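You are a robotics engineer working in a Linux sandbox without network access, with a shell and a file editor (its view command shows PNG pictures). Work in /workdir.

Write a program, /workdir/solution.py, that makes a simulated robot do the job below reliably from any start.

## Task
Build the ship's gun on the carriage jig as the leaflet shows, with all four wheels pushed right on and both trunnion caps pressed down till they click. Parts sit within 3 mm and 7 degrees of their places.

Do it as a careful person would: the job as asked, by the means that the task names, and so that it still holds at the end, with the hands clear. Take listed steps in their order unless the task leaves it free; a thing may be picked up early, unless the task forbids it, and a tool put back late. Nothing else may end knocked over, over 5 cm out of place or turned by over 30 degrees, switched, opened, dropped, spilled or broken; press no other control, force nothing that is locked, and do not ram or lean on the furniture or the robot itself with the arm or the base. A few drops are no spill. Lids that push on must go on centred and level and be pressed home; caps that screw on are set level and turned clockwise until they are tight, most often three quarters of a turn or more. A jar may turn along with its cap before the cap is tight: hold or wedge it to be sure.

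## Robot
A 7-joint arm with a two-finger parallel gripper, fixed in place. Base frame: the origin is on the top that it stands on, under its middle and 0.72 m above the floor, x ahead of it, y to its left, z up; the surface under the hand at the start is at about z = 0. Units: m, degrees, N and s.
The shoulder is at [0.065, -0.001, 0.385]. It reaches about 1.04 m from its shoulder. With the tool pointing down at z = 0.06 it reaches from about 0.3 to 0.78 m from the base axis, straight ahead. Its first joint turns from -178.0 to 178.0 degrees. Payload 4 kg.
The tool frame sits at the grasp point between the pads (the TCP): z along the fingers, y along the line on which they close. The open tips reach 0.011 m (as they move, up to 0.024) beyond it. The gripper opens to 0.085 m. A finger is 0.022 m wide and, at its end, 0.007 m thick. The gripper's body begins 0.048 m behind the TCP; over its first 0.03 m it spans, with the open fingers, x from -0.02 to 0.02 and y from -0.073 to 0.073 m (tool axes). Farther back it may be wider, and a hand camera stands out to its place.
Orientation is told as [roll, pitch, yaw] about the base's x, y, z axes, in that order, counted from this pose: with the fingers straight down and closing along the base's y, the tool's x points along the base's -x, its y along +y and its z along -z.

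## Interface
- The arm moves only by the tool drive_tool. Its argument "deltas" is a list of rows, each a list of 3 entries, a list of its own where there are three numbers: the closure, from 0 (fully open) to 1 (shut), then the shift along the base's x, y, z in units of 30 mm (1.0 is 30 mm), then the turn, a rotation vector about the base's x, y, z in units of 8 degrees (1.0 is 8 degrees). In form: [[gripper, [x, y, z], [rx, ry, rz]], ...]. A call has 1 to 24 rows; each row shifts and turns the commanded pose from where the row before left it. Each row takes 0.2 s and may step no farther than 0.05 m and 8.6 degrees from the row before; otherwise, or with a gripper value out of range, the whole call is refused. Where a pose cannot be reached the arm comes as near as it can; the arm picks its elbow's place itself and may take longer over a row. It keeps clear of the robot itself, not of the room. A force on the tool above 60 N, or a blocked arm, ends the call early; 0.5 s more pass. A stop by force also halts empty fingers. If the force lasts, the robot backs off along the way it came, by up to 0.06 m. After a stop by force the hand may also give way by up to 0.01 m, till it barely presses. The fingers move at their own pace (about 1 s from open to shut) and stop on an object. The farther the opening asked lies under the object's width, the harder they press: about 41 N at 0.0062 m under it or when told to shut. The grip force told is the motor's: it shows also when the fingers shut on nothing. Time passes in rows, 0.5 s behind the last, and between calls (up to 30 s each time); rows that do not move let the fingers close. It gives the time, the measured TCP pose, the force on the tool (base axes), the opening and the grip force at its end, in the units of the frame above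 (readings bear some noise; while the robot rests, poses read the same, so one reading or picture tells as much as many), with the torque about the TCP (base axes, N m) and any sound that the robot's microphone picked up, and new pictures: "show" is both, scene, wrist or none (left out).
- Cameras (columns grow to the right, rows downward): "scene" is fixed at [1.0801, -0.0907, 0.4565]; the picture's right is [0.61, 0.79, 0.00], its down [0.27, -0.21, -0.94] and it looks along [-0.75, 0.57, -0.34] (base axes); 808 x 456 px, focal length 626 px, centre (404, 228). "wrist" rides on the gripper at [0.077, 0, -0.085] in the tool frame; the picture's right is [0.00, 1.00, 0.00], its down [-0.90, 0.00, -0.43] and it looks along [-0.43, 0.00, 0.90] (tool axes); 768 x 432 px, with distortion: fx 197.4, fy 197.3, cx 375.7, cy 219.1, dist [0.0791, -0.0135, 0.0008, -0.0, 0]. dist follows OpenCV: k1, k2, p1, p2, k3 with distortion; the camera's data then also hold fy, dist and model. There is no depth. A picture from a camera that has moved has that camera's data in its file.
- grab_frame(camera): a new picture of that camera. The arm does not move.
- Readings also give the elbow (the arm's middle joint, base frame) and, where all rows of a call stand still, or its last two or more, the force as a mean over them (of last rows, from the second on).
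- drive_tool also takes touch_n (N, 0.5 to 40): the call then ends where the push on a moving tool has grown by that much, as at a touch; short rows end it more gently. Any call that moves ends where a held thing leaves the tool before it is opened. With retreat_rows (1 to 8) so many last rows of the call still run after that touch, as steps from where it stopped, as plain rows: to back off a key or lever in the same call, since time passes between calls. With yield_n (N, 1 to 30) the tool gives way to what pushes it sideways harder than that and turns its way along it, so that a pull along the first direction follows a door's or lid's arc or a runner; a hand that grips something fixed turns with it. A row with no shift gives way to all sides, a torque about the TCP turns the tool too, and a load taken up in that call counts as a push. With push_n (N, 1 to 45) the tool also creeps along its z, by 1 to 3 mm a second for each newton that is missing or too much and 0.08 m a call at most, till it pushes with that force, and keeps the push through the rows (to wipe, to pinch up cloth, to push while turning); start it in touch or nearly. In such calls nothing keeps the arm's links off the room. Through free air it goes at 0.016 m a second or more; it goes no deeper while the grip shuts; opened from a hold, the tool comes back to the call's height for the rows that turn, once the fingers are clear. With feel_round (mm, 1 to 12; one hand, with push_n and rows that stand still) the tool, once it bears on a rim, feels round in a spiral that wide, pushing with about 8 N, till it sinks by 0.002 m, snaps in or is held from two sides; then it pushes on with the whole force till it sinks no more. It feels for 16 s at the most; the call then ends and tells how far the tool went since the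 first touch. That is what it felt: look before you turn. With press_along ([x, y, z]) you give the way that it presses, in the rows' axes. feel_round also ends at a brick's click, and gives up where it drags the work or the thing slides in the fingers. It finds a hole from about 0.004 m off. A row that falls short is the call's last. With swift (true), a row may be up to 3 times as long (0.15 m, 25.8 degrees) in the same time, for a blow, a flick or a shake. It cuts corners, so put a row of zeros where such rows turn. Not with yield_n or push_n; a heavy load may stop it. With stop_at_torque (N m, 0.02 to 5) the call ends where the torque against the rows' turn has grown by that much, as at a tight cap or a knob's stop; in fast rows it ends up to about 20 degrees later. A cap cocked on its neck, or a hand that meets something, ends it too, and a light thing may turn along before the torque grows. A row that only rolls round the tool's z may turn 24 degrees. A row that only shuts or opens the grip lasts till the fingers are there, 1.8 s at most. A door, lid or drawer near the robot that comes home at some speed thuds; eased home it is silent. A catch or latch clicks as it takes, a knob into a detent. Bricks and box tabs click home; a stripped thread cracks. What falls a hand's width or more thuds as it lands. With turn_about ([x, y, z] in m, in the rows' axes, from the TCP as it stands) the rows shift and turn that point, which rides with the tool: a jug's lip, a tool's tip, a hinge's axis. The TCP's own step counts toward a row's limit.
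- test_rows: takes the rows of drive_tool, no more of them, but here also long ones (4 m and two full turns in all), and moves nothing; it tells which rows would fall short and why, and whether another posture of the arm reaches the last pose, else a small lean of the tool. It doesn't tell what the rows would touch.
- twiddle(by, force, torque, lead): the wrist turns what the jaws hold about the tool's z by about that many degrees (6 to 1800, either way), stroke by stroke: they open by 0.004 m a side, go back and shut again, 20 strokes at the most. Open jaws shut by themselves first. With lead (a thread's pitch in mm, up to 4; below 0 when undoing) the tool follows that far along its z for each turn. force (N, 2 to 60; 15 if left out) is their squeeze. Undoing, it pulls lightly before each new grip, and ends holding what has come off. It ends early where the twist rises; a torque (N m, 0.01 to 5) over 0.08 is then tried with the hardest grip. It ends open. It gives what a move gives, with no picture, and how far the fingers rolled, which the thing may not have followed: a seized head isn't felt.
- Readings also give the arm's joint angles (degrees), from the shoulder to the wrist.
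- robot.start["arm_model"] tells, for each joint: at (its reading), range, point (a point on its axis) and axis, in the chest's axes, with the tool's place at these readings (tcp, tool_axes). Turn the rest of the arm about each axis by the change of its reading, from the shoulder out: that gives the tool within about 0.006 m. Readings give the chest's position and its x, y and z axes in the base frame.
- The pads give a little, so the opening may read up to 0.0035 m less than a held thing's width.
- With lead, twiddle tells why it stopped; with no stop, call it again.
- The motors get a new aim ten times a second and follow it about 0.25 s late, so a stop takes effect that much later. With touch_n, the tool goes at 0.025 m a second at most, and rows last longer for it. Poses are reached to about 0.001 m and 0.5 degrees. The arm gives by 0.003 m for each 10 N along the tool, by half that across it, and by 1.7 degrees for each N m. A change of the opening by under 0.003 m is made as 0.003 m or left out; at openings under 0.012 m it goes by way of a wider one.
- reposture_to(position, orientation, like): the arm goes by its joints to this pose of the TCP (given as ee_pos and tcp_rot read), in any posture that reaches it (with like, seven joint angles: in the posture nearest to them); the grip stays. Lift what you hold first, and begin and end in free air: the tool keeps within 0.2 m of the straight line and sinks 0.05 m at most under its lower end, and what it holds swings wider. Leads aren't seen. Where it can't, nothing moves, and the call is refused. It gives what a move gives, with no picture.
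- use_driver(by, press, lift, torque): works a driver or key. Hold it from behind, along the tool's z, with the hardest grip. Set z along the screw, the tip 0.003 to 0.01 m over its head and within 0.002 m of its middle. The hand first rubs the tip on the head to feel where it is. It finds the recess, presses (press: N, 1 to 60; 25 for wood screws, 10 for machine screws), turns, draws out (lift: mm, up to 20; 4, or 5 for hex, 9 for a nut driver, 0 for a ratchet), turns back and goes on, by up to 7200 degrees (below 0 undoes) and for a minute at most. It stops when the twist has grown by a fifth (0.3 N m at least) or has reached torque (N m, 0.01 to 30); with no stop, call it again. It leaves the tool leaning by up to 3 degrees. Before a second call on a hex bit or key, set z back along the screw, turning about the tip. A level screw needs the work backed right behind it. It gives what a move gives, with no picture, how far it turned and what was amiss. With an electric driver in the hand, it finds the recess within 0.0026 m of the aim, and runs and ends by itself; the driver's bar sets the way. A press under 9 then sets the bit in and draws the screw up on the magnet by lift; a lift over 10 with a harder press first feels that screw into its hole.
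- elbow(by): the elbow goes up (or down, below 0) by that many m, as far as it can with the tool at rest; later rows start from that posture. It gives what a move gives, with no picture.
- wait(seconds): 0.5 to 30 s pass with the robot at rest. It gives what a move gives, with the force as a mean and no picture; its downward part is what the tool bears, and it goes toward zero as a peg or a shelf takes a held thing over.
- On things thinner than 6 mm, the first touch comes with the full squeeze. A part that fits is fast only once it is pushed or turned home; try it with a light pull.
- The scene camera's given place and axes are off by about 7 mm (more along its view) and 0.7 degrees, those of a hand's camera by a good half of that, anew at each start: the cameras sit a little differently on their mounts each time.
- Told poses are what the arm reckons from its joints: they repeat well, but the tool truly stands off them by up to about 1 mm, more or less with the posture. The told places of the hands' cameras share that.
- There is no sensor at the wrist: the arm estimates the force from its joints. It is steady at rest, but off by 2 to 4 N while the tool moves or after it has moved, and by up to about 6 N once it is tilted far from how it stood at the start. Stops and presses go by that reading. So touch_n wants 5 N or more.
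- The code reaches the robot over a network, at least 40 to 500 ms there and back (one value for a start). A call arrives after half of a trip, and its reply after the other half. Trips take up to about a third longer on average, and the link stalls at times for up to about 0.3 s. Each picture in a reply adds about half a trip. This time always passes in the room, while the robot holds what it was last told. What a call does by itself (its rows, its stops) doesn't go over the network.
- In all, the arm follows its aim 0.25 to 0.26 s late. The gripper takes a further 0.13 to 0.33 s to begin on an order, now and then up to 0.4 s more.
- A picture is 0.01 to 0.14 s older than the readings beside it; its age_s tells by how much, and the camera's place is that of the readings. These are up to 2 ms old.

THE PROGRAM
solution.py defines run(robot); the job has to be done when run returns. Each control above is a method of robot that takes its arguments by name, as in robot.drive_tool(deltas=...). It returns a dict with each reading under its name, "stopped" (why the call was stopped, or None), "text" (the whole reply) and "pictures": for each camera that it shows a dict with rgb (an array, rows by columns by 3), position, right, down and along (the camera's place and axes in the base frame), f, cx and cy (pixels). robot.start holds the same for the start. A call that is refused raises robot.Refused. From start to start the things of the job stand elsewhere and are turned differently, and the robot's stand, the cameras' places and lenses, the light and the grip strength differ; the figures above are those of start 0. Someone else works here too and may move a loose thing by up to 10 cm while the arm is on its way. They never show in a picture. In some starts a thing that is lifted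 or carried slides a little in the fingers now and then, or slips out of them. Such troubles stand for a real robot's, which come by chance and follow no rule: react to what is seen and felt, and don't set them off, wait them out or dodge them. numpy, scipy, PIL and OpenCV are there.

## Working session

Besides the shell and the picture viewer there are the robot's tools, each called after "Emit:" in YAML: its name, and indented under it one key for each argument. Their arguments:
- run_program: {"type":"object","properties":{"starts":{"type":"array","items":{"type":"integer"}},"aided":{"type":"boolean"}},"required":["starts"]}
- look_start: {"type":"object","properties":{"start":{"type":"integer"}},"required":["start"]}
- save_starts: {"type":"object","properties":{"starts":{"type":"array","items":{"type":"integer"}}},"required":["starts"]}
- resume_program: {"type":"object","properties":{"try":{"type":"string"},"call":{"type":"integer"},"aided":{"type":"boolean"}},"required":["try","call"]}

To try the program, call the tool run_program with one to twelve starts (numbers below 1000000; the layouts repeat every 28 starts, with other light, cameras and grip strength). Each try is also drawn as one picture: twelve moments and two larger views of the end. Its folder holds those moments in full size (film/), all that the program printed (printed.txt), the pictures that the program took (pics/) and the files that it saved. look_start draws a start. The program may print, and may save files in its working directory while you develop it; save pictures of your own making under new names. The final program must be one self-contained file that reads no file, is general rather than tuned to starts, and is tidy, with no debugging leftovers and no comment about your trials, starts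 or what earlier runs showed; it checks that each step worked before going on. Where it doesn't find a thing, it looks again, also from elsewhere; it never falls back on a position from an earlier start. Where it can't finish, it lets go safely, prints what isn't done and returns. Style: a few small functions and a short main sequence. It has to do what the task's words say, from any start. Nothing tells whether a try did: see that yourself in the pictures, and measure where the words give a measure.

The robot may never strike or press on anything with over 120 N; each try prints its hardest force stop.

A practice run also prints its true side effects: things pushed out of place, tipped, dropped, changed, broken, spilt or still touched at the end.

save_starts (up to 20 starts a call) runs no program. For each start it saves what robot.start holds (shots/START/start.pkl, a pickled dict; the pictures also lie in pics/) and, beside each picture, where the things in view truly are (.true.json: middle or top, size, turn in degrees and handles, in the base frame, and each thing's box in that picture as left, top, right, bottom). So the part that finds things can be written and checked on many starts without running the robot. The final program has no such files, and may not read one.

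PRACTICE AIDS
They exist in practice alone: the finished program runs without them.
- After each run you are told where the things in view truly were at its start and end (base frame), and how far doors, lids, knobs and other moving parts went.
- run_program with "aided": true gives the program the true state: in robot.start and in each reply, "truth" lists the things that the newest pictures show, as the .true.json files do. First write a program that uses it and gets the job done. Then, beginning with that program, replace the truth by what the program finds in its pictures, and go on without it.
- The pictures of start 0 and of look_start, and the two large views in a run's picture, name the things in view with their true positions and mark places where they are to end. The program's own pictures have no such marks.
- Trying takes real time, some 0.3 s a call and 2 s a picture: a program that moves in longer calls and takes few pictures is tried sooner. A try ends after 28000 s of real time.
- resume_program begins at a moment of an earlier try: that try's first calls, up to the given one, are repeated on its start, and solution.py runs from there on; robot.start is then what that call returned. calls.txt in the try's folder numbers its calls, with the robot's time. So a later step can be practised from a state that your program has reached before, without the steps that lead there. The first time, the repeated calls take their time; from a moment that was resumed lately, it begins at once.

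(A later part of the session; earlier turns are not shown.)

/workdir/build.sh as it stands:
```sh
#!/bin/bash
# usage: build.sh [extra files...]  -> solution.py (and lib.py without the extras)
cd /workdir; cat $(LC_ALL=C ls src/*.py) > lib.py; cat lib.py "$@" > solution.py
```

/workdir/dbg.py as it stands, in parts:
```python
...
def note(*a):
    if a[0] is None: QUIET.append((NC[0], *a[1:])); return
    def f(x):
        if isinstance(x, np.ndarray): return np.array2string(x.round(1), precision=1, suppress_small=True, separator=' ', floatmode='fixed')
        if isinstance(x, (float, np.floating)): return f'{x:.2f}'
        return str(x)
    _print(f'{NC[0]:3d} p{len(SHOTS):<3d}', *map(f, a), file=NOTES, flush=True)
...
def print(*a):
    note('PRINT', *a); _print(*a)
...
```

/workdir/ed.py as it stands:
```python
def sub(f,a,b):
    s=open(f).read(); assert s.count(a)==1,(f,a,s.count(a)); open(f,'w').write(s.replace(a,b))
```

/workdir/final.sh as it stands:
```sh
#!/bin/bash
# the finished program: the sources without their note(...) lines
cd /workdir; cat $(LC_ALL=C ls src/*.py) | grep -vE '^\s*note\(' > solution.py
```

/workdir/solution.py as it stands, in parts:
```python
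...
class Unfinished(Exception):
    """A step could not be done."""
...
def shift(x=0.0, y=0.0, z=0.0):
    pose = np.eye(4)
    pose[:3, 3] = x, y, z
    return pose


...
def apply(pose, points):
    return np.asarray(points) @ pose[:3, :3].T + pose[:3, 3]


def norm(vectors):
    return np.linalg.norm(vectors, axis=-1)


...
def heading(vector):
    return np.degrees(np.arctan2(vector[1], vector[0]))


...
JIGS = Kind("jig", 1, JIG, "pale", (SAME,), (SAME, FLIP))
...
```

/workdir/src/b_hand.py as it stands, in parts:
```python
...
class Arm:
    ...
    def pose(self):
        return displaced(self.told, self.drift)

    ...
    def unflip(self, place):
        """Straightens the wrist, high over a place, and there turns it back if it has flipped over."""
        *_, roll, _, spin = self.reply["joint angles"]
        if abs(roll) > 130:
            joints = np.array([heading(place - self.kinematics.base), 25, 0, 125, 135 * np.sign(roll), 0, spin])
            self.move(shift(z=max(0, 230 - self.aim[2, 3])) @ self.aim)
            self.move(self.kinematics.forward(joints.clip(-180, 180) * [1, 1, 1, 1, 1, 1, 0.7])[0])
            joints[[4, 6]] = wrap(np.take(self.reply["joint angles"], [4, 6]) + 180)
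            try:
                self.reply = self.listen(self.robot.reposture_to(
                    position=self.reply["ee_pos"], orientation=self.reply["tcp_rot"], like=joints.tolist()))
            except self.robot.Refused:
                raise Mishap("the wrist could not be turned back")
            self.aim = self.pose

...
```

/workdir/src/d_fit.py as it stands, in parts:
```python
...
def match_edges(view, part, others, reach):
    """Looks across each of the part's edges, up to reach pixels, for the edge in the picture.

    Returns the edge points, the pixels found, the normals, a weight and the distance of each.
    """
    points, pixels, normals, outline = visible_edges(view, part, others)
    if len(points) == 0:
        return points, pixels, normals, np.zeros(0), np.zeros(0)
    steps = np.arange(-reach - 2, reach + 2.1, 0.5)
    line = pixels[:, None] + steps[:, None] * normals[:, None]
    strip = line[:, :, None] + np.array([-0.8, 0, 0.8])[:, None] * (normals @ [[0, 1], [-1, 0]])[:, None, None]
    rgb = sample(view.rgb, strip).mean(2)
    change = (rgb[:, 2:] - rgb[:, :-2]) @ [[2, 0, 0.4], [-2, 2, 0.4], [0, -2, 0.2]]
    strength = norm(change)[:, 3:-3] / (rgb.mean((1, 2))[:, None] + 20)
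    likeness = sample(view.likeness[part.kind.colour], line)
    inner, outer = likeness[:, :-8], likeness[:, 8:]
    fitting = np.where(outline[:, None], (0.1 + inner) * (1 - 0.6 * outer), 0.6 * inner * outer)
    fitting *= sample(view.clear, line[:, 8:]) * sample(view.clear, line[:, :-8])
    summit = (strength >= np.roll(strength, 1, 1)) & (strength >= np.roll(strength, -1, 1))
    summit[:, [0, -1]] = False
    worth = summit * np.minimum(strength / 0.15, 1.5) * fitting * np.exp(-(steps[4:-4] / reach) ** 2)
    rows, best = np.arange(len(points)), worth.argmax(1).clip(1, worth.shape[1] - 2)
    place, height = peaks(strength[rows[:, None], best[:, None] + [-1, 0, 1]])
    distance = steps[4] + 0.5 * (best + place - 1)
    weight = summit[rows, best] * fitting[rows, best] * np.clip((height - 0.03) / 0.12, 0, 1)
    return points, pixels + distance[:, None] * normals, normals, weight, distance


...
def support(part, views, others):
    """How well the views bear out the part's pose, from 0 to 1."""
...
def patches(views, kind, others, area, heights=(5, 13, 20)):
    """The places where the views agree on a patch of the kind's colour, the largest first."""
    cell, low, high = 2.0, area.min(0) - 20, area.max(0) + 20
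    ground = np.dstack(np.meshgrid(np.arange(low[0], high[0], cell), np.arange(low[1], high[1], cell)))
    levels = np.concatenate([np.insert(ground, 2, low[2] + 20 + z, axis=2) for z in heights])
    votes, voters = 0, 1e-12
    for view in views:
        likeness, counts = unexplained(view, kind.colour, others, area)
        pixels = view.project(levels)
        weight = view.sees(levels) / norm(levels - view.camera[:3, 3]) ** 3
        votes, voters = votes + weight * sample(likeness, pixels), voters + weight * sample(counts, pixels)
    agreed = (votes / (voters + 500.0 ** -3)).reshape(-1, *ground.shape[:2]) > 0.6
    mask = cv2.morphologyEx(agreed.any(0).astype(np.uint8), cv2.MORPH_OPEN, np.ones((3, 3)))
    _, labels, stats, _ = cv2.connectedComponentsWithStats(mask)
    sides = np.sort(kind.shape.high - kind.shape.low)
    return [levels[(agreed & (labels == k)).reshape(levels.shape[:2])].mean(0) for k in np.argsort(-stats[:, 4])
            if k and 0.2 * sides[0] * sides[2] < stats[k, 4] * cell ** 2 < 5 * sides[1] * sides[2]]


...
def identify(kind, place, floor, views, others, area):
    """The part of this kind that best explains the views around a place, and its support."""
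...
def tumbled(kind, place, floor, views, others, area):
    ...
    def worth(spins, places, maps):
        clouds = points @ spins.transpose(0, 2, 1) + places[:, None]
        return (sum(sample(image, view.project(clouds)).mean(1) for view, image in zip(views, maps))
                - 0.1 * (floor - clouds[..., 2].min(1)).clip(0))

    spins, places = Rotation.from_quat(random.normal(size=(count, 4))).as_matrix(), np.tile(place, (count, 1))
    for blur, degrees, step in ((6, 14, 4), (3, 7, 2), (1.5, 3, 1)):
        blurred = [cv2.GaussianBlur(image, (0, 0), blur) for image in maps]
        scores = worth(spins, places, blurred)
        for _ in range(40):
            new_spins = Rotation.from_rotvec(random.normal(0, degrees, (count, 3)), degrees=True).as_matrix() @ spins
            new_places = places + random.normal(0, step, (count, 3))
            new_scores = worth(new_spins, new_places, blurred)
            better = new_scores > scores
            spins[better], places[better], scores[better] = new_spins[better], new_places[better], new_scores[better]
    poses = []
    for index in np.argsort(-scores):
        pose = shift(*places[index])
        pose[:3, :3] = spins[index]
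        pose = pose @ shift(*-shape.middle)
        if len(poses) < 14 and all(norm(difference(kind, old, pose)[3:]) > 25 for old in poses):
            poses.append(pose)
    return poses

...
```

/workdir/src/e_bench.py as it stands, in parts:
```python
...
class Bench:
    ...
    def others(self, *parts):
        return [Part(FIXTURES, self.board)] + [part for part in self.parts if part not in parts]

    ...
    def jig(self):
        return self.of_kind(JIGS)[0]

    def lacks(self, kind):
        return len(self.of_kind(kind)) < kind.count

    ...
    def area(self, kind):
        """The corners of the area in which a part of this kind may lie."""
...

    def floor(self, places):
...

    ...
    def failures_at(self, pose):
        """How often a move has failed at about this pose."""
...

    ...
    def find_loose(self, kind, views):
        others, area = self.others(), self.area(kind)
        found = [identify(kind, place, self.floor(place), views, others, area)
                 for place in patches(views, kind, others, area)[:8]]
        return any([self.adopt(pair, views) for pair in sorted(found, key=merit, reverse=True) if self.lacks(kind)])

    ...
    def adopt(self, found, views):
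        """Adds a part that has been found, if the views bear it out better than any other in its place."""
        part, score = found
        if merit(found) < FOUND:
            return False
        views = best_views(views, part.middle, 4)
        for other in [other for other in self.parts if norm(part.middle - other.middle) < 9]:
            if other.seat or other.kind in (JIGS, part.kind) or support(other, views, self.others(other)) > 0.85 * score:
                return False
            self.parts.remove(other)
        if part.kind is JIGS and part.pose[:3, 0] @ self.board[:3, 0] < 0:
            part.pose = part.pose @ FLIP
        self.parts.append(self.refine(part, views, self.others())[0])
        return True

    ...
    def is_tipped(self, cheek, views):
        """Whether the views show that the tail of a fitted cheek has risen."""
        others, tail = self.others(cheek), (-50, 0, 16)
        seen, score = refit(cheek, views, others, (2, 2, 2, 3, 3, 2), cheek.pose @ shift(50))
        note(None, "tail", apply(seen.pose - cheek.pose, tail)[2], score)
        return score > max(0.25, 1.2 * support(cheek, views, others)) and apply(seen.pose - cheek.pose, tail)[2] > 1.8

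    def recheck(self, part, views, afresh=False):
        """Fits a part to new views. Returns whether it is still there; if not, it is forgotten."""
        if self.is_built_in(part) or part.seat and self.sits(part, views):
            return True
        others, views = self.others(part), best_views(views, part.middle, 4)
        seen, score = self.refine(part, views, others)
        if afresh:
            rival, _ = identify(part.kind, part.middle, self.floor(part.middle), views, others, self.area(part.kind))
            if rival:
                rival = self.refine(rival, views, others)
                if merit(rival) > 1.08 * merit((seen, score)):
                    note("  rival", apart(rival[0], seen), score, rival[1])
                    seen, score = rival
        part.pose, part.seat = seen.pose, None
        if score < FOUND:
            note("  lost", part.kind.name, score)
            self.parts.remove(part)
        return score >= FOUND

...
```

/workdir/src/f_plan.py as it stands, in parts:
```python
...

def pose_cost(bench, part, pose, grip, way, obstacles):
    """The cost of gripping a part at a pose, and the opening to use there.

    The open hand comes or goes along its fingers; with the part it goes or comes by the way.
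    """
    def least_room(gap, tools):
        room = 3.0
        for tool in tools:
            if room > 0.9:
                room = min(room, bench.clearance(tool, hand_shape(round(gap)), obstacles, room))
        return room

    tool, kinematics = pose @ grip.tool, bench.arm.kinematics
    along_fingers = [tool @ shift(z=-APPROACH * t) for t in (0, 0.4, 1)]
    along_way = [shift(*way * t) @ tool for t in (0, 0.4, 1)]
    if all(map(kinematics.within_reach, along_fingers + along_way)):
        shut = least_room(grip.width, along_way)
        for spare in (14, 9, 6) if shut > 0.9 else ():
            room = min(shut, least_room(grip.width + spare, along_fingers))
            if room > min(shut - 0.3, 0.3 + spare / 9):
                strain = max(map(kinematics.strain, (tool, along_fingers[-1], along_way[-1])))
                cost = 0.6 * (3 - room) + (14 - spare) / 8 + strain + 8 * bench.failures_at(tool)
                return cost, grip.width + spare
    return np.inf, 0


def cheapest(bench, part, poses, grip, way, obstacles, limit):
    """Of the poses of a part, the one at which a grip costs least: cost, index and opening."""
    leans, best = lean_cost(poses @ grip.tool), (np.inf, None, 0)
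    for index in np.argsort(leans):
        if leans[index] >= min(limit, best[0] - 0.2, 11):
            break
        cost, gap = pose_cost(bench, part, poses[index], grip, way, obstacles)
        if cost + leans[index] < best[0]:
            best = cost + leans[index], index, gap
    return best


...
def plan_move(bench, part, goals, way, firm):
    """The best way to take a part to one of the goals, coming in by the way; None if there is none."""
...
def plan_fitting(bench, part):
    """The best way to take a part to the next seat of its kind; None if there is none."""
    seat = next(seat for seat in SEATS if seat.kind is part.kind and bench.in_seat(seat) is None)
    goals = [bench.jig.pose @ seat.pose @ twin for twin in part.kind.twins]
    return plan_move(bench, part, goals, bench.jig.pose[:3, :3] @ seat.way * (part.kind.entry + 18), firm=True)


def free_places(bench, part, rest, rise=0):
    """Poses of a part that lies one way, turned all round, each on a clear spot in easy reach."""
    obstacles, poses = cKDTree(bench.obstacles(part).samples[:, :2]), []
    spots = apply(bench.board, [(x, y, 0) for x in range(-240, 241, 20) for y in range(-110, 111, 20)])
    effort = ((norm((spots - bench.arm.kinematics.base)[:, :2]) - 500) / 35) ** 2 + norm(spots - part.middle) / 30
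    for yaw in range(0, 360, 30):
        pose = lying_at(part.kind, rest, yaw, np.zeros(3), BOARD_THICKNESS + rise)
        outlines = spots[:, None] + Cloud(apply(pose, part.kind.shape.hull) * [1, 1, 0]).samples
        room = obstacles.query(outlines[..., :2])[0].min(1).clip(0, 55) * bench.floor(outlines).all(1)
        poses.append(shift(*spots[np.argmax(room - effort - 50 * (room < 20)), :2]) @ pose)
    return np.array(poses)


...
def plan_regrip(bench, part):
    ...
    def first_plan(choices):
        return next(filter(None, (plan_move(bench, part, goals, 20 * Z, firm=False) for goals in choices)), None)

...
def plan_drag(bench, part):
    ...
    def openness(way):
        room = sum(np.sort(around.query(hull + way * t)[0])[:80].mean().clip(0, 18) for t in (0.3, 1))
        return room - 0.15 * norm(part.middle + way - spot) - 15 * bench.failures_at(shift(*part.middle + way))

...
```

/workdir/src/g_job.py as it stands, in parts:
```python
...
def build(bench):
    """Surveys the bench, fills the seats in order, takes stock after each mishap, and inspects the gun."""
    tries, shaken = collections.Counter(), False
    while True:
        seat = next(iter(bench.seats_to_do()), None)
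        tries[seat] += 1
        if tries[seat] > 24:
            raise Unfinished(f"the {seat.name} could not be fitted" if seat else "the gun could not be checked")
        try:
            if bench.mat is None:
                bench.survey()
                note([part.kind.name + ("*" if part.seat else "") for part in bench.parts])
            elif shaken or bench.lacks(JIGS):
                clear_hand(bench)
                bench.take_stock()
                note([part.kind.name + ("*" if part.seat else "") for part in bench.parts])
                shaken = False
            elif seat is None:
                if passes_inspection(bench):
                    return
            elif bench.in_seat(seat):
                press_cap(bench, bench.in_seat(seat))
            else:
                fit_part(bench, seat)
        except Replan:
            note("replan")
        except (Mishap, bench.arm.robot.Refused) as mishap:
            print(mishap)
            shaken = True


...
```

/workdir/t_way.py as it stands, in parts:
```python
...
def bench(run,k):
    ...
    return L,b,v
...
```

```bash
cd /workdir && python3 - <<'E'
from ed import sub
sub('src/g_job.py','''        except Replan:
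            note("replan")
''','''        except Replan:
            note("replan")
            continue
''')
sub('src/b_hand.py','''            joints = np.array([heading(place - self.kinematics.base), 25, 0, 125, 135 * np.sign(roll), 0, spin])
''','''            bearing = heading(place - self.kinematics.base)
            joints = np.array([bearing, 25, 0, 125, 135 * np.sign(roll), 0, spin])
''')
sub('src/d_fit.py','''    strip = line[:, :, None] + np.array([-0.8, 0, 0.8])[:, None] * (normals @ [[0, 1], [-1, 0]])[:, None, None]
''','''    tangents = normals @ [[0, 1], [-1, 0]]
    strip = line[:, :, None] + np.array([-0.8, 0, 0.8])[:, None] * tangents[:, None, None]
''')
sub('src/d_fit.py','''    return [levels[(agreed & (labels == k)).reshape(levels.shape[:2])].mean(0) for k in np.argsort(-stats[:, 4])
            if k and 0.2 * sides[0] * sides[2] < stats[k, 4] * cell ** 2 < 5 * sides[1] * sides[2]]''','''    areas = stats[:, 4] * cell ** 2
    return [levels[(agreed & (labels == k)).reshape(levels.shape[:2])].mean(0) for k in np.argsort(-areas)
            if k and 0.2 * sides[0] * sides[2] < areas[k] < 5 * sides[1] * sides[2]]''')
sub('src/d_fit.py','''            new_spins = Rotation.from_rotvec(random.normal(0, degrees, (count, 3)), degrees=True).as_matrix() @ spins
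            new_places = places + random.normal(0, step, (count, 3))
            new_scores = worth(new_spins, new_places, blurred)
            better = new_scores > scores
            spins[better], places[better], scores[better] = new_spins[better], new_places[better], new_scores[better]
''','''            twists = Rotation.from_rotvec(random.normal(0, degrees, (count, 3)), degrees=True).as_matrix()
            new_spins, new_places = twists @ spins, places + random.normal(0, step, (count, 3))
            new_scores = worth(new_spins, new_places, blurred)
            better = new_scores > scores
            for old, new in ((spins, new_spins), (places, new_places), (scores, new_scores)):
                old[better] = new[better]
''')
sub('src/e_bench.py','''        return any([self.adopt(pair, views) for pair in sorted(found, key=merit, reverse=True) if self.lacks(kind)])''','''        found.sort(key=merit, reverse=True)
        return any([self.adopt(pair, views) for pair in found if self.lacks(kind)])''')
sub('src/e_bench.py','''            if other.seat or other.kind in (JIGS, part.kind) or support(other, views, self.others(other)) > 0.85 * score:''','''            if (other.seat or other.kind in (JIGS, part.kind)
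                    or support(other, views, self.others(other)) > 0.85 * score):''')
sub('src/e_bench.py','''        note(None, "tail", apply(seen.pose - cheek.pose, tail)[2], score)
        return score > max(0.25, 1.2 * support(cheek, views, others)) and apply(seen.pose - cheek.pose, tail)[2] > 1.8''','''        rise = apply(seen.pose - cheek.pose, tail)[2]
        note(None, "tail", rise, score)
        return score > max(0.25, 1.2 * support(cheek, views, others)) and rise > 1.8''')
sub('src/e_bench.py','''            rival, _ = identify(part.kind, part.middle, self.floor(part.middle), views, others, self.area(part.kind))''','''            floor, area = self.floor(part.middle), self.area(part.kind)
            rival, _ = identify(part.kind, part.middle, floor, views, others, area)''')
sub('src/f_plan.py','''    return plan_move(bench, part, goals, bench.jig.pose[:3, :3] @ seat.way * (part.kind.entry + 18), firm=True)''','''    way = bench.jig.pose[:3, :3] @ seat.way * (part.kind.entry + 18)
    return plan_move(bench, part, goals, way, firm=True)''')
sub('src/f_plan.py','''    effort = ((norm((spots - bench.arm.kinematics.base)[:, :2]) - 500) / 35) ** 2 + norm(spots - part.middle) / 30''','''    reach = norm((spots - bench.arm.kinematics.base)[:, :2])
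    effort = ((reach - 500) / 35) ** 2 + norm(spots - part.middle) / 30''')
sub('src/f_plan.py','''        return next(filter(None, (plan_move(bench, part, goals, 20 * Z, firm=False) for goals in choices)), None)''','''        plans = (plan_move(bench, part, goals, 20 * Z, firm=False) for goals in choices)
        return next(filter(None, plans), None)''')
sub('src/f_plan.py','''        return room - 0.15 * norm(part.middle + way - spot) - 15 * bench.failures_at(shift(*part.middle + way))''','''        end = part.middle + way
        return room - 0.15 * norm(end - spot) - 15 * bench.failures_at(shift(*end))''')
sub('src/g_job.py','''            raise Unfinished(f"the {seat.name} could not be fitted" if seat else "the gun could not be checked")''','''            raise Unfinished(f"the {seat.name} could not be fitted" if seat else "the last check failed")''')
E
./final.sh; awk 'length>110 {print FNR": "$0}' solution.py; python3 - <<'E'
import ast,re,collections
src=open('/workdir/solution.py').read(); t=ast.parse(src)
words=collections.Counter(re.findall(r'[A-Za-z_]\w*',src))
print('used once:',[w for w in {n.name for n in ast.walk(t) if isinstance(n,(ast.FunctionDef,ast.ClassDef))}|{n.id for n in ast.walk(t) if isinstance(n,ast.Name) and isinstance(n.ctx,ast.Store)}|{n.attr for n in ast.walk(t) if isinstance(n,ast.Attribute) and isinstance(n.ctx,ast.Store)}|{a.asname or a.name for n in ast.walk(t) if isinstance(n,(ast.Import,ast.ImportFrom)) for a in n.names} if words[w]==1])
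for f in ast.walk(t):
    if isinstance(f,ast.FunctionDef):
        st={n.id for n in ast.walk(f) if isinstance(n,ast.Name) and isinstance(n.ctx,ast.Store)}|{a.arg for a in f.args.args}
        ld={n.id for n in ast.walk(f) if isinstance(n,ast.Name) and isinstance(n.ctx,ast.Load)}
        u=st-ld-{'_','self'}
        if u: print(f.name,u)
print(sorted(((f.end_lineno-f.lineno+1,f.name) for f in ast.walk(t) if isinstance(f,ast.FunctionDef)),reverse=True)[:10])
import builtins
defined={n.name for n in ast.walk(t) if isinstance(n,(ast.FunctionDef,ast.ClassDef))}|{n.id for n in ast.walk(t) if isinstance(n,ast.Name) and isinstance(n.ctx,ast.Store)}|{a.arg for n in ast.walk(t) if isinstance(n,ast.arguments) for a in n.args+([n.vararg] if n.vararg else [])+([n.kwarg] if n.kwarg else [])}|{a.asname or a.name for n in ast.walk(t) if isinstance(n,(ast.Import,ast.ImportFrom)) for a in n.names}|{n.name for n in ast.walk(t) if isinstance(n,ast.ExceptHandler)}|set(dir(builtins))
print('undefined',{n.id for n in ast.walk(t) if isinstance(n,ast.Name)}-defined)
E
grep -nE "truth|open\(|pickle|import " solution.py; wc -l solution.py; tail -62 solution.py
```

```text
used once: ['__post_init__']
pose_cost {'part'}
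[(51, 'insert'), (34, 'pick_up'), (32, 'tumbled'), (29, 'plan_drag'), (28, 'board_marks'), (27, 'match_edges'), (27, 'build'), (26, 'guesses'), (26, 'fit'), (25, 'find_board')]
undefined set()
6:import collections
7:import itertools
8:from dataclasses import dataclass
9:from functools import lru_cache
11:import cv2
12:import numpy as np
13:from scipy.optimize import least_squares
14:from scipy.spatial import ConvexHull, cKDTree
15:from scipy.spatial.transform import Rotation
2133 solution.py
    for part in [part for part in bench.parts if part.seat and in_sight(part, views, bench.others(part))]:
        if not bench.is_built_in(part):
            bench.recheck(part, views)
        elif not bench.sits(part, views):
            name, part.seat = part.seat.name, None
            raise Unfinished(f"the {name} has shifted, and is locked in by other parts")
    return not bench.seats_to_do()


def clear_hand(bench):
    """Puts down what the hand holds, and lifts it clear."""
    arm = bench.arm
    try:
        if bench.held:
            set_down(bench, *plan_release(bench))
    except Mishap as mishap:
        print(mishap)
    if bench.held:
        arm.move(shift(z=-arm.aim[2, 3]) @ arm.aim, 3, touch_n=6)
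        let_go(bench, min(arm.gap + 12, FULL_GAP))
    arm.move(arm.aim @ shift(z=-15), 8)
    arm.move(shift(z=max(0, 170 - arm.aim[2, 3])) @ arm.aim, 15)


def build(bench):
    """Surveys the bench, fills the seats in order, takes stock after each mishap, and inspects the gun."""
    tries, shaken = collections.Counter(), False
    while True:
        seat = next(iter(bench.seats_to_do()), None)
        tries[seat] += 1
        if tries[seat] > 24:
            raise Unfinished(f"the {seat.name} could not be fitted" if seat else "the last check failed")
        try:
            if bench.mat is None:
                bench.survey()
            elif shaken or bench.lacks(JIGS):
                clear_hand(bench)
                bench.take_stock()
                shaken = False
            elif seat is None:
                if passes_inspection(bench):
                    return
            elif bench.in_seat(seat):
                press_cap(bench, bench.in_seat(seat))
            else:
                fit_part(bench, seat)
        except Replan:
            continue
        except (Mishap, bench.arm.robot.Refused) as mishap:
            print(mishap)
            shaken = True


def run(robot):
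    bench = Bench(robot)
    try:
        build(bench)
        print("The gun is built.")
    except Exception as trouble:
        missing = ", ".join(seat.name for seat in bench.seats_to_do())
        print(f"Stopped: {trouble}. Not fitted: {missing or 'none'}.")
    clear_hand(bench)
```

```bash
cd /workdir && export OMP_NUM_THREADS=1 OPENBLAS_NUM_THREADS=1 && sed -i 's/pose_cost(bench, part, /pose_cost(bench, /; s/cheapest(bench, part, /cheapest(bench, /' src/f_plan.py && grep -n "pose_cost(\|cheapest(" src/*.py && ./build.sh && python3 t_plan.py 2 17 && ./final.sh && python3 -c "import solution" && cp -r src old/src_040 && cp solution.py old/final_040.py
```

```text
src/f_plan.py:24:def pose_cost(bench, pose, grip, way, obstacles):
src/f_plan.py:50:def cheapest(bench, poses, grip, way, obstacles, limit):
src/f_plan.py:56:        cost, gap = pose_cost(bench, poses[index], grip, way, obstacles)
src/f_plan.py:93:        taking, twin, before = cheapest(bench, starts, grip, out, obstacles, limit - goal_lean)
src/f_plan.py:94:        putting, goal, after = cheapest(bench, goals, grip, way, obstacles, limit - taking)
src/f_plan.py:155:        _, index, gap = cheapest(bench, goals, grip, 20 * Z, bench.obstacles(part), np.inf)
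2: Rax:1.8/0/0 Rax:13.3/45/45 Rtr:4.1/15/15 Rtr:4.8/15/15 8s [290. 450.] 90
17: Rba:1.7/14/6 3s [400. 440.] 180
```

Emit:
run_program:
  starts: [200,201,202,203,204,205,206,207,208,209]

```text
start 200: the program ran to its end; ended at 689 s after 486 calls; force stops 0; side effects: none; picture: runs/040_start200/film.png
truly, at the start (base frame, m): axletree middle [0.706, 0.497, 0.019], turned -80.0 degrees; carriage cheek middle [0.616, 0.33, 0.036], turned -180.0 degrees; axletree middle [0.586, 0.58, 0.019], turned -126.0 degrees; carriage cheek middle [0.616, 0.385, 0.036], turned -180.0 degrees; carriage wheel middle [0.237, 0.445, 0.024], turned -24.0 degrees; carriage wheel middle [0.198, 0.48, 0.024], turned 180.0 degrees; carriage wheel middle [0.239, 0.64, 0.005], turned 164.0 degrees; carriage wheel middle [0.198, 0.535, 0.024], turned 180.0 degrees; quoin middle [0.399, 0.584, 0.021], turned -142.0 degrees; gun barrel middle [0.176, 0.36, 0.028], turned -180.0 degrees; trunnion cap middle [0.125, 0.48, 0.021], turned 180.0 degrees; trunnion cap middle [0.125, 0.535, 0.021], turned 180.0 degrees; carriage jig middle [0.4, 0.405, 0.027], turned 180.0 degrees; gun carriage board middle [0.4, 0.44, 0.014], turned 180.0 degrees
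truly, at the end (base frame, m): axletree middle [0.356, 0.405, 0.044], turned 180.0 degrees; carriage cheek middle [0.402, 0.385, 0.071], turned 180.0 degrees; axletree middle [0.444, 0.405, 0.044], turned 180.0 degrees; carriage cheek middle [0.402, 0.426, 0.071], turned -180.0 degrees; carriage wheel middle [0.356, 0.44, 0.043], turned 0.0 degrees; carriage wheel middle [0.444, 0.44, 0.043], turned 180.0 degrees; carriage wheel middle [0.444, 0.37, 0.043], turned 180.0 degrees; carriage wheel middle [0.356, 0.37, 0.043], turned 180.0 degrees; quoin middle [0.45, 0.405, 0.06], turned -180.0 degrees; gun barrel middle [0.371, 0.406, 0.087], turned -180.0 degrees; trunnion cap middle [0.365, 0.426, 0.096], turned -180.0 degrees; trunnion cap middle [0.365, 0.385, 0.096], turned -180.0 degrees; carriage jig middle [0.4, 0.405, 0.027], turned 180.0 degrees; gun carriage board middle [0.4, 0.44, 0.014], turned -180.0 degrees; gun carriage leaflet middle [0.501, 0.138, 0.133], turned -176.0 degrees
The gun is built.

start 201: the program ran to its end; ended at 890 s after 499 calls; force stops 0; side effects: none; picture: runs/040_start201/film.png
truly, at the start (base frame, m): axletree middle [0.44, 0.412, 0.019], turned -129.0 degrees; carriage cheek middle [0.23, 0.184, 0.036], turned 90.0 degrees; axletree middle [0.492, 0.141, 0.019], turned 36.0 degrees; carriage cheek middle [0.285, 0.184, 0.036], turned 90.0 degrees; carriage wheel middle [0.38, 0.54, 0.024], turned 90.0 degrees; carriage wheel middle [0.349, 0.612, 0.024], turned 122.0 degrees; carriage wheel middle [0.435, 0.54, 0.024], turned 90.0 degrees; carriage wheel middle [0.492, 0.636, 0.024], turned 29.0 degrees; quoin middle [0.445, 0.053, 0.016], turned 56.0 degrees; gun barrel middle [0.224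, 0.594, 0.023], turned 128.0 degrees; trunnion cap middle [0.38, 0.675, 0.021], turned 90.0 degrees; trunnion cap middle [0.435, 0.675, 0.021], turned 90.0 degrees; gun carriage leaflet middle [0.012, 0.515, 0.133], turned 95.0 degrees; carriage jig middle [0.305, 0.4, 0.027], turned 90.0 degrees; gun carriage board middle [0.34, 0.4, 0.014], turned 90.0 degrees
truly, at the end (base frame, m): axletree middle [0.305, 0.444, 0.044], turned -90.0 degrees; carriage cheek middle [0.326, 0.4, 0.071], turned 90.0 degrees; axletree middle [0.305, 0.356, 0.044], turned 90.0 degrees; carriage cheek middle [0.285, 0.4, 0.071], turned 90.0 degrees; carriage wheel middle [0.34, 0.444, 0.043], turned 90.0 degrees; carriage wheel middle [0.27, 0.444, 0.043], turned 90.0 degrees; carriage wheel middle [0.34, 0.356, 0.044], turned -90.0 degrees; carriage wheel middle [0.27, 0.356, 0.043], turned -90.0 degrees; quoin middle [0.305, 0.35, 0.06], turned 90.0 degrees; gun barrel middle [0.305, 0.43, 0.087], turned 90.0 degrees; trunnion cap middle [0.285, 0.437, 0.096], turned -90.0 degrees; trunnion cap middle [0.326, 0.437, 0.096], turned -90.0 degrees; carriage jig middle [0.305, 0.4, 0.027], turned 90.0 degrees; gun carriage board middle [0.34, 0.4, 0.014], turned 90.0 degrees; gun carriage leaflet middle [0.012, 0.515, 0.133], turned 95.0 degrees
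The gun is built.

start 202: the program ran to its end; ended at 867 s after 482 calls; force stops 0; side effects: none; picture: runs/040_start202/film.png
truly, at the start (base frame, m): axletree middle [0.342, 0.311, 0.019], turned 31.0 degrees; carriage cheek middle [0.13, 0.234, 0.036], turned 90.0 degrees; axletree middle [0.225, 0.281, 0.019], turned 177.0 degrees; carriage cheek middle [0.185, 0.234, 0.036], turned 90.0 degrees; carriage wheel middle [0.28, 0.59, 0.024], turned 90.0 degrees; carriage wheel middle [0.28, 0.652, 0.024], turned 90.0 degrees; carriage wheel middle [0.335, 0.59, 0.024], turned 90.0 degrees; carriage wheel middle [0.335, 0.652, 0.024], turned 90.0 degrees; quoin middle [0.426, 0.361, 0.012], turned 38.0 degrees; gun barrel middle [0.16, 0.673, 0.028], turned 90.0 degrees; trunnion cap middle [0.28, 0.725, 0.021], turned 90.0 degrees; trunnion cap middle [0.335, 0.725, 0.021], turned 90.0 degrees; carriage jig middle [0.205, 0.45, 0.027], turned 90.0 degrees; gun carriage board middle [0.24, 0.45, 0.014], turned 90.0 degrees; gun carriage leaflet middle [-0.081, 0.559, 0.133], turned 86.0 degrees
truly, at the end (base frame, m): axletree middle [0.205, 0.494, 0.044], turned -89.0 degrees; carriage cheek middle [0.226, 0.45, 0.071], turned 90.0 degrees; axletree middle [0.205, 0.406, 0.044], turned 90.0 degrees; carriage cheek middle [0.185, 0.449, 0.071], turned 90.0 degrees; carriage wheel middle [0.24, 0.406, 0.044], turned 90.0 degrees; carriage wheel middle [0.17, 0.406, 0.043], turned -90.0 degrees; carriage wheel middle [0.24, 0.495, 0.043], turned -89.0 degrees; carriage wheel middle [0.17, 0.494, 0.043], turned 91.0 degrees; quoin middle [0.205, 0.4, 0.06], turned 90.0 degrees; gun barrel middle [0.205, 0.48, 0.087],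 turned 91.0 degrees; trunnion cap middle [0.185, 0.486, 0.096], turned 90.0 degrees; trunnion cap middle [0.226, 0.487, 0.096], turned -90.0 degrees; carriage jig middle [0.205, 0.45, 0.027], turned 90.0 degrees; gun carriage board middle [0.24, 0.45, 0.014], turned 90.0 degrees; gun carriage leaflet middle [-0.081, 0.559, 0.133], turned 86.0 degrees
The gun is built.

start 203: the program ran to its end; ended at 782 s after 525 calls; force stops 0; side effects: none; picture: runs/040_start203/film.png
truly, at the start (base frame, m): axletree middle [0.362, 0.24, 0.019], turned 67.0 degrees; carriage cheek middle [0.18, 0.234, 0.036], turned 90.0 degrees; axletree middle [0.274, 0.154, 0.019], turned 172.0 degrees; carriage cheek middle [0.235, 0.234, 0.036], turned 90.0 degrees; carriage wheel middle [0.33, 0.59, 0.024], turned 90.0 degrees; carriage wheel middle [0.275, 0.686, 0.024], turned -108.0 degrees; carriage wheel middle [0.385, 0.59, 0.024], turned 90.0 degrees; carriage wheel middle [0.416, 0.66, 0.024], turned 86.0 degrees; quoin middle [0.445, 0.241, 0.021], turned -147.0 degrees; gun barrel middle [0.21, 0.674, 0.028], turned 90.0 degrees; trunnion cap middle [0.33, 0.725, 0.021], turned 90.0 degrees; trunnion cap middle [0.385, 0.725, 0.021], turned 90.0 degrees; gun carriage leaflet middle [-0.033, 0.433, 0.133], turned 91.0 degrees; carriage jig middle [0.255, 0.45, 0.027], turned 90.0 degrees; gun carriage board middle [0.29, 0.45, 0.014], turned 90.0 degrees
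truly, at the end (base frame, m): axletree middle [0.255, 0.494, 0.044], turned 90.0 degrees; carriage cheek middle [0.275, 0.449, 0.071], turned 90.0 degrees; axletree middle [0.255, 0.407, 0.044], turned 90.0 degrees; carriage cheek middle [0.235, 0.45, 0.071], turned 90.0 degrees; carriage wheel middle [0.29, 0.494, 0.043], turned 90.0 degrees; carriage wheel middle [0.22, 0.495, 0.043], turned 90.0 degrees; carriage wheel middle [0.29, 0.406, 0.044], turned -90.0 degrees; carriage wheel middle [0.22, 0.407, 0.043], turned 90.0 degrees; quoin middle [0.255, 0.402, 0.06], turned 90.0 degrees; gun barrel middle [0.254, 0.48, 0.087], turned 90.0 degrees; trunnion cap middle [0.234, 0.487, 0.096], turned 89.0 degrees; trunnion cap middle [0.275, 0.486, 0.096], turned -90.0 degrees; carriage jig middle [0.255, 0.45, 0.027], turned 90.0 degrees; gun carriage board middle [0.29, 0.45, 0.014], turned 90.0 degrees; gun carriage leaflet middle [-0.033, 0.433, 0.133], turned 91.0 degrees
The gun is built.

start 204: the program ran to its end; ended at 731 s after 541 calls; force stops 0; side effects: none; picture: runs/040_start204/film.png
truly, at the start (base frame, m): axletree middle [0.416, 0.312, 0.007], turned -173.0 degrees; carriage cheek middle [0.13, 0.234, 0.036], turned 90.0 degrees; axletree middle [0.202, 0.111, 0.019], turned 107.0 degrees; carriage cheek middle [0.185, 0.234, 0.036], turned 90.0 degrees; carriage wheel middle [0.28, 0.59, 0.024], turned 90.0 degrees; carriage wheel middle [0.247, 0.71, 0.024], turned -148.0 degrees; carriage wheel middle [0.396, 0.608, 0.024], turned 111.0 degrees; carriage wheel middle [0.335, 0.652, 0.024], turned 90.0 degrees; quoin middle [0.33, 0.355, 0.021], turned 93.0 degrees; gun barrel middle [0.16, 0.673, 0.028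], turned 90.0 degrees; trunnion cap middle [0.28, 0.725, 0.021], turned 90.0 degrees; trunnion cap middle [0.335, 0.725, 0.021], turned 90.0 degrees; gun carriage leaflet middle [-0.057, 0.527, 0.133], turned 92.0 degrees; carriage jig middle [0.205, 0.45, 0.027], turned 90.0 degrees
truly, at the end (base frame, m): axletree middle [0.205, 0.406, 0.044], turned 90.0 degrees; carriage cheek middle [0.225, 0.449, 0.071], turned 90.0 degrees; axletree middle [0.205, 0.494, 0.044], turned 90.0 degrees; carriage cheek middle [0.185, 0.45, 0.071], turned 90.0 degrees; carriage wheel middle [0.24, 0.494, 0.043], turned 90.0 degrees; carriage wheel middle [0.17, 0.406, 0.044], turned -90.0 degrees; carriage wheel middle [0.17, 0.494, 0.043], turned 90.0 degrees; carriage wheel middle [0.24, 0.406, 0.044], turned -90.0 degrees; quoin middle [0.205, 0.401, 0.06], turned 90.0 degrees; gun barrel middle [0.205, 0.48, 0.087], turned 90.0 degrees; trunnion cap middle [0.185, 0.487, 0.096], turned 90.0 degrees; trunnion cap middle [0.225, 0.486, 0.096], turned -90.0 degrees; carriage jig middle [0.205, 0.45, 0.027], turned 90.0 degrees; gun carriage board middle [0.24, 0.45, 0.014], turned 90.0 degrees; gun carriage leaflet middle [-0.057, 0.527, 0.133], turned 92.0 degrees
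The gun is built.

start 205: the program ran to its end; ended at 683 s after 471 calls; force stops 0; side effects: none; picture: runs/040_start205/film.png
truly, at the start (base frame, m): axletree middle [0.468, 0.599, 0.017], turned -37.0 degrees; carriage cheek middle [0.616, 0.33, 0.036], turned 180.0 degrees; axletree middle [0.54, 0.452, 0.019], turned 94.0 degrees; carriage cheek middle [0.616, 0.385, 0.036], turned 180.0 degrees; carriage wheel middle [0.26, 0.48, 0.024], turned 180.0 degrees; carriage wheel middle [0.154, 0.446, 0.024], turned 163.0 degrees; carriage wheel middle [0.26, 0.535, 0.024], turned 180.0 degrees; carriage wheel middle [0.198, 0.535, 0.024], turned 180.0 degrees; quoin middle [0.628, 0.594, 0.021], turned -107.0 degrees; gun barrel middle [0.417, 0.311, 0.022], turned -179.0 degrees; trunnion cap middle [0.125, 0.48, 0.021], turned 180.0 degrees; trunnion cap middle [0.125, 0.535, 0.021], turned 180.0 degrees; carriage jig middle [0.4, 0.405, 0.027], turned 180.0 degrees; gun carriage board middle [0.4, 0.44, 0.014], turned 180.0 degrees
truly, at the end (base frame, m): axletree middle [0.444, 0.405, 0.044], turned 0.0 degrees; carriage cheek middle [0.402, 0.385, 0.071], turned 180.0 degrees; axletree middle [0.356, 0.405, 0.044], turned 180.0 degrees; carriage cheek middle [0.402, 0.425, 0.071], turned -180.0 degrees; carriage wheel middle [0.444, 0.44, 0.043], turned -180.0 degrees; carriage wheel middle [0.356, 0.44, 0.043], turned 180.0 degrees; carriage wheel middle [0.356, 0.37, 0.043], turned 180.0 degrees; carriage wheel middle [0.444, 0.37, 0.044], turned 180.0 degrees; quoin middle [0.449, 0.405, 0.06], turned -180.0 degrees; gun barrel middle [0.371, 0.405, 0.087], turned -180.0 degrees; trunnion cap middle [0.365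, 0.386, 0.096], turned -180.0 degrees; trunnion cap middle [0.365, 0.425, 0.096], turned 180.0 degrees; carriage jig middle [0.4, 0.405, 0.027], turned 180.0 degrees; gun carriage board middle [0.4, 0.44, 0.014], turned -180.0 degrees; gun carriage leaflet middle [0.47, 0.116, 0.133], turned -177.0 degrees
The gun is built.

start 206: the program ran to its end; ended at 1007 s after 571 calls; force stops 0; side effects: none; picture: runs/040_start206/film.png
truly, at the start (base frame, m): axletree middle [0.244, 0.292, 0.019], turned 162.0 degrees; carriage cheek middle [0.13, 0.234, 0.036], turned 90.0 degrees; axletree middle [0.399, 0.47, 0.019], turned 16.0 degrees; carriage cheek middle [0.185, 0.234, 0.036], turned 90.0 degrees; carriage wheel middle [0.28, 0.59, 0.024], turned 90.0 degrees; carriage wheel middle [0.251, 0.663, 0.024], turned -150.0 degrees; carriage wheel middle [0.421, 0.63, 0.015], turned 145.0 degrees; carriage wheel middle [0.374, 0.69, 0.024], turned -109.0 degrees; quoin middle [0.391, 0.192, 0.021], turned -31.0 degrees; gun barrel middle [0.098, 0.613, 0.022], turned -94.0 degrees; trunnion cap middle [0.28, 0.725, 0.021], turned 90.0 degrees; trunnion cap middle [0.335, 0.725, 0.021], turned 90.0 degrees; carriage jig middle [0.205, 0.45, 0.027], turned 90.0 degrees; gun carriage board middle [0.24, 0.45, 0.014], turned 90.0 degrees; gun carriage leaflet middle [-0.078, 0.451, 0.133], turned 86.0 degrees
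truly, at the end (base frame, m): axletree middle [0.205, 0.494, 0.044], turned 90.0 degrees; carriage cheek middle [0.225, 0.449, 0.071], turned 90.0 degrees; axletree middle [0.205, 0.406, 0.044], turned -90.0 degrees; carriage cheek middle [0.185, 0.449, 0.071], turned 90.0 degrees; carriage wheel middle [0.24, 0.494, 0.044], turned 90.0 degrees; carriage wheel middle [0.241, 0.406, 0.043], turned 90.0 degrees; carriage wheel middle [0.17, 0.406, 0.043], turned 90.0 degrees; carriage wheel middle [0.17, 0.494, 0.044], turned -90.0 degrees; quoin middle [0.205, 0.4, 0.06], turned 90.0 degrees; gun barrel middle [0.205, 0.48, 0.087], turned 90.0 degrees; trunnion cap middle [0.185, 0.486, 0.096], turned 90.0 degrees; trunnion cap middle [0.225, 0.486, 0.096], turned -89.0 degrees; carriage jig middle [0.205, 0.45, 0.027], turned 90.0 degrees; gun carriage board middle [0.24, 0.45, 0.014], turned 90.0 degrees; gun carriage leaflet middle [-0.078, 0.451, 0.133], turned 86.0 degrees
The gun is built.

start 207: the program ran to its end; ended at 1121 s after 638 calls; force stops 0; side effects: none; picture: runs/040_start207/film.png
truly, at the start (base frame, m): axletree middle [0.522, 0.158, 0.007], turned 98.0 degrees; carriage cheek middle [0.23, 0.184, 0.036], turned 90.0 degrees; axletree middle [0.397, 0.398, 0.019], turned -153.0 degrees; carriage cheek middle [0.285, 0.184, 0.036], turned 90.0 degrees; carriage wheel middle [0.34, 0.546, 0.024], turned 160.0 degrees; carriage wheel middle [0.353, 0.649, 0.024], turned 101.0 degrees; carriage wheel middle [0.435, 0.54, 0.024], turned 90.0 degrees; carriage wheel middle [0.464, 0.616, 0.024], turned -76.0 degrees; quoin middle [0.47, 0.326, 0.021], turned -169.0 degrees; gun barrel middle [0.26, 0.623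, 0.028], turned 90.0 degrees; trunnion cap middle [0.38, 0.675, 0.021], turned 90.0 degrees; trunnion cap middle [0.435, 0.675, 0.021], turned 90.0 degrees; gun carriage board middle [0.34, 0.4, 0.014], turned 90.0 degrees; carriage jig middle [0.305, 0.4, 0.027], turned 90.0 degrees
truly, at the end (base frame, m): axletree middle [0.305, 0.356, 0.044], turned 89.0 degrees; carriage cheek middle [0.325, 0.399, 0.071], turned 90.0 degrees; axletree middle [0.305, 0.444, 0.044], turned 89.0 degrees; carriage cheek middle [0.285, 0.4, 0.071], turned 90.0 degrees; carriage wheel middle [0.34, 0.356, 0.044], turned 89.0 degrees; carriage wheel middle [0.27, 0.357, 0.043], turned 89.0 degrees; carriage wheel middle [0.34, 0.444, 0.043], turned 89.0 degrees; carriage wheel middle [0.27, 0.445, 0.043], turned -91.0 degrees; quoin middle [0.305, 0.351, 0.06], turned 89.0 degrees; gun barrel middle [0.305, 0.43, 0.087], turned 89.0 degrees; trunnion cap middle [0.285, 0.437, 0.096], turned -91.0 degrees; trunnion cap middle [0.326, 0.436, 0.096], turned -90.0 degrees; carriage jig middle [0.305, 0.4, 0.027], turned 90.0 degrees; gun carriage board middle [0.34, 0.4, 0.014], turned 90.0 degrees; gun carriage leaflet middle [0.029, 0.491, 0.133], turned 82.0 degrees
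the wheel slipped out of the fingers
The gun is built.

start 208: the program ran to its end; ended at 834 s after 558 calls; force stops 0; side effects: none; picture: runs/040_start208/film.png
truly, at the start (base frame, m): axletree middle [0.728, 0.385, 0.019], turned 6.0 degrees; carriage cheek middle [0.616, 0.33, 0.036], turned 180.0 degrees; axletree middle [0.734, 0.572, 0.017], turned 130.0 degrees; carriage cheek middle [0.616, 0.385, 0.036], turned 180.0 degrees; carriage wheel middle [0.26, 0.48, 0.024], turned 180.0 degrees; carriage wheel middle [0.198, 0.48, 0.024], turned 180.0 degrees; carriage wheel middle [0.26, 0.535, 0.024], turned 180.0 degrees; carriage wheel middle [0.198, 0.535, 0.024], turned 180.0 degrees; quoin middle [0.446, 0.494, 0.021], turned -86.0 degrees; gun barrel middle [0.203, 0.294, 0.022], turned 7.0 degrees; trunnion cap middle [0.125, 0.48, 0.021], turned 180.0 degrees; trunnion cap middle [0.125, 0.535, 0.021], turned 180.0 degrees; carriage jig middle [0.4, 0.405, 0.027], turned 180.0 degrees; gun carriage board middle [0.4, 0.44, 0.014], turned 180.0 degrees; gun carriage leaflet middle [0.391, 0.117, 0.133], turned -175.0 degrees
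truly, at the end (base frame, m): axletree middle [0.444, 0.405, 0.044], turned 0.0 degrees; carriage cheek middle [0.402, 0.425, 0.071], turned -180.0 degrees; axletree middle [0.356, 0.405, 0.044], turned -180.0 degrees; carriage cheek middle [0.402, 0.385, 0.071], turned -180.0 degrees; carriage wheel middle [0.444, 0.44, 0.043], turned -180.0 degrees; carriage wheel middle [0.356, 0.44, 0.044], turned -180.0 degrees; carriage wheel middle [0.356, 0.37, 0.044], turned -180.0 degrees; carriage wheel middle [0.444, 0.37, 0.043], turned -180.0 degrees; quoin middle [0.449, 0.406, 0.06], turned -180.0 degrees; gun barrel middle [0.371, 0.404, 0.087], turned -180.0 degrees; trunnion cap middle [0.365, 0.385, 0.096], turned -180.0 degrees; trunnion cap middle [0.365, 0.425, 0.096], turned -180.0 degrees; carriage jig middle [0.4, 0.405, 0.027], turned -180.0 degrees; gun carriage board middle [0.4, 0.44, 0.014], turned -180.0 degrees; gun carriage leaflet middle [0.391, 0.117, 0.133], turned -175.0 degrees
the axletree is not where it was
The gun is built.

start 209: the program ran to its end; ended at 893 s after 517 calls; force stops 0; side effects: none; picture: runs/040_start209/film.png
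truly, at the start (base frame, m): axletree middle [0.435, 0.406, 0.019], turned 77.0 degrees; carriage cheek middle [0.18, 0.234, 0.036], turned 90.0 degrees; axletree middle [0.432, 0.24, 0.019], turned 166.0 degrees; carriage cheek middle [0.235, 0.234, 0.036], turned 90.0 degrees; carriage wheel middle [0.297, 0.595, 0.024], turned 144.0 degrees; carriage wheel middle [0.276, 0.682, 0.024], turned 174.0 degrees; carriage wheel middle [0.452, 0.599, 0.024], turned 158.0 degrees; carriage wheel middle [0.405, 0.685, 0.024], turned -10.0 degrees; quoin middle [0.313, 0.303, 0.021], turned 137.0 degrees; gun barrel middle [0.16, 0.681, 0.022], turned -101.0 degrees; trunnion cap middle [0.33, 0.725, 0.021], turned 90.0 degrees; trunnion cap middle [0.385, 0.725, 0.021], turned 90.0 degrees; gun carriage board middle [0.29, 0.45, 0.014], turned 90.0 degrees; carriage jig middle [0.255, 0.45, 0.027], turned 90.0 degrees
truly, at the end (base frame, m): axletree middle [0.255, 0.494, 0.044], turned 90.0 degrees; carriage cheek middle [0.276, 0.449, 0.071], turned 90.0 degrees; axletree middle [0.255, 0.406, 0.044], turned 90.0 degrees; carriage cheek middle [0.236, 0.449, 0.071], turned 90.0 degrees; carriage wheel middle [0.291, 0.406, 0.044], turned 90.0 degrees; carriage wheel middle [0.291, 0.494, 0.043], turned -90.0 degrees; carriage wheel middle [0.22, 0.494, 0.043], turned 90.0 degrees; carriage wheel middle [0.22, 0.406, 0.043], turned -90.0 degrees; quoin middle [0.255, 0.401, 0.06], turned 90.0 degrees; gun barrel middle [0.255, 0.48, 0.087], turned 90.0 degrees; trunnion cap middle [0.235, 0.486, 0.096], turned 89.0 degrees; trunnion cap middle [0.276, 0.486, 0.096], turned -90.0 degrees; carriage jig middle [0.255, 0.45, 0.027], turned 90.0 degrees; gun carriage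 board middle [0.29, 0.45, 0.014], turned 90.0 degrees; gun carriage leaflet middle [-0.017, 0.476, 0.133], turned 88.0 degrees
The gun is built.
```

View /workdir/runs/040_start207/film.png

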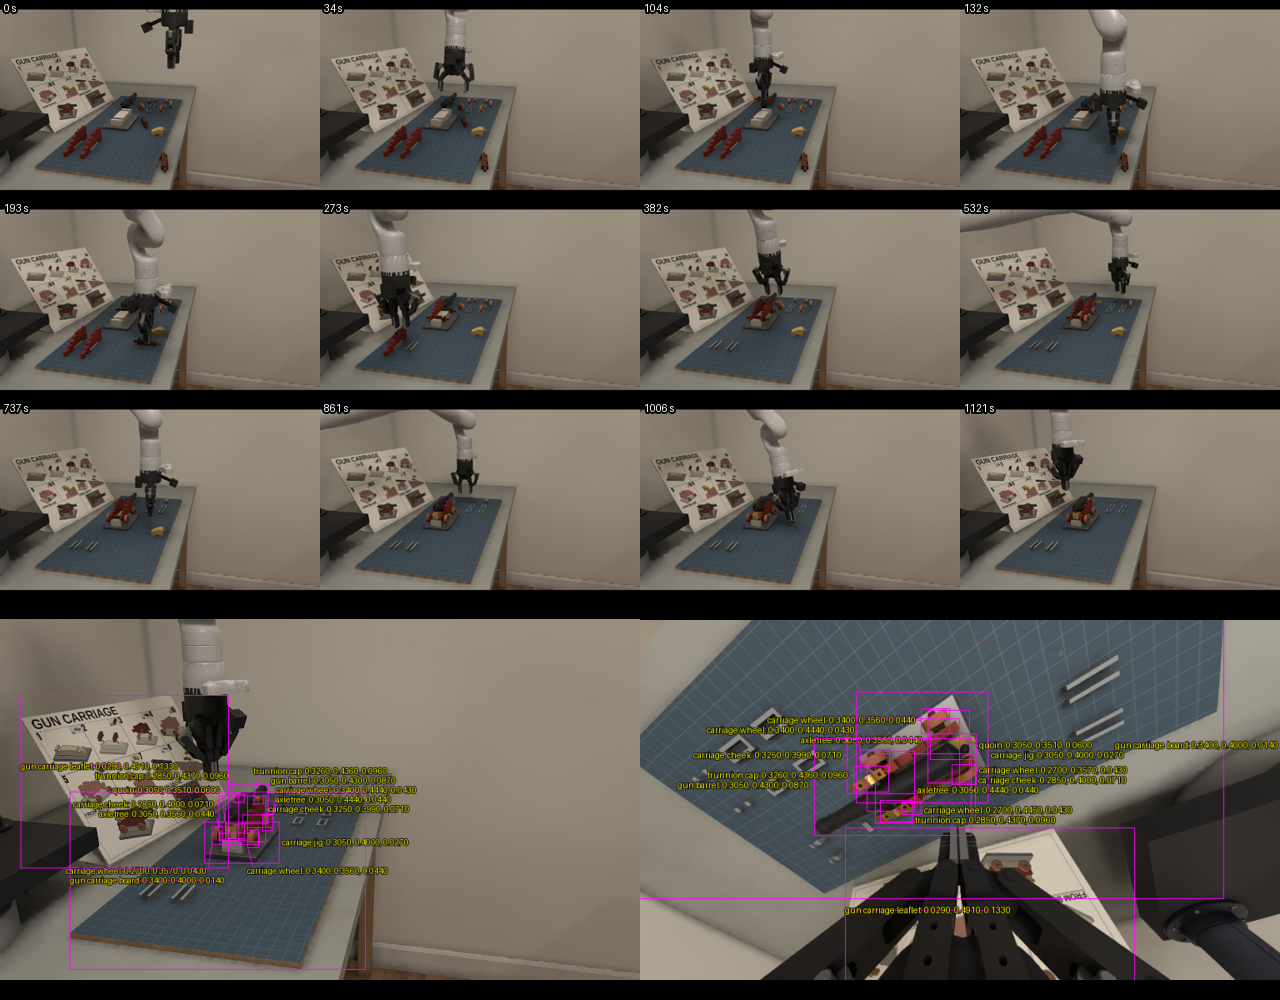

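```bash
cd /workdir; cat runs/040_start20*/printed.txt | sort | uniq -c; cmp solution.py old/final_040.py && echo same
```

```text
     10 The gun is built.
      1 the axletree is not where it was
      1 the wheel slipped out of the fingers
same
```

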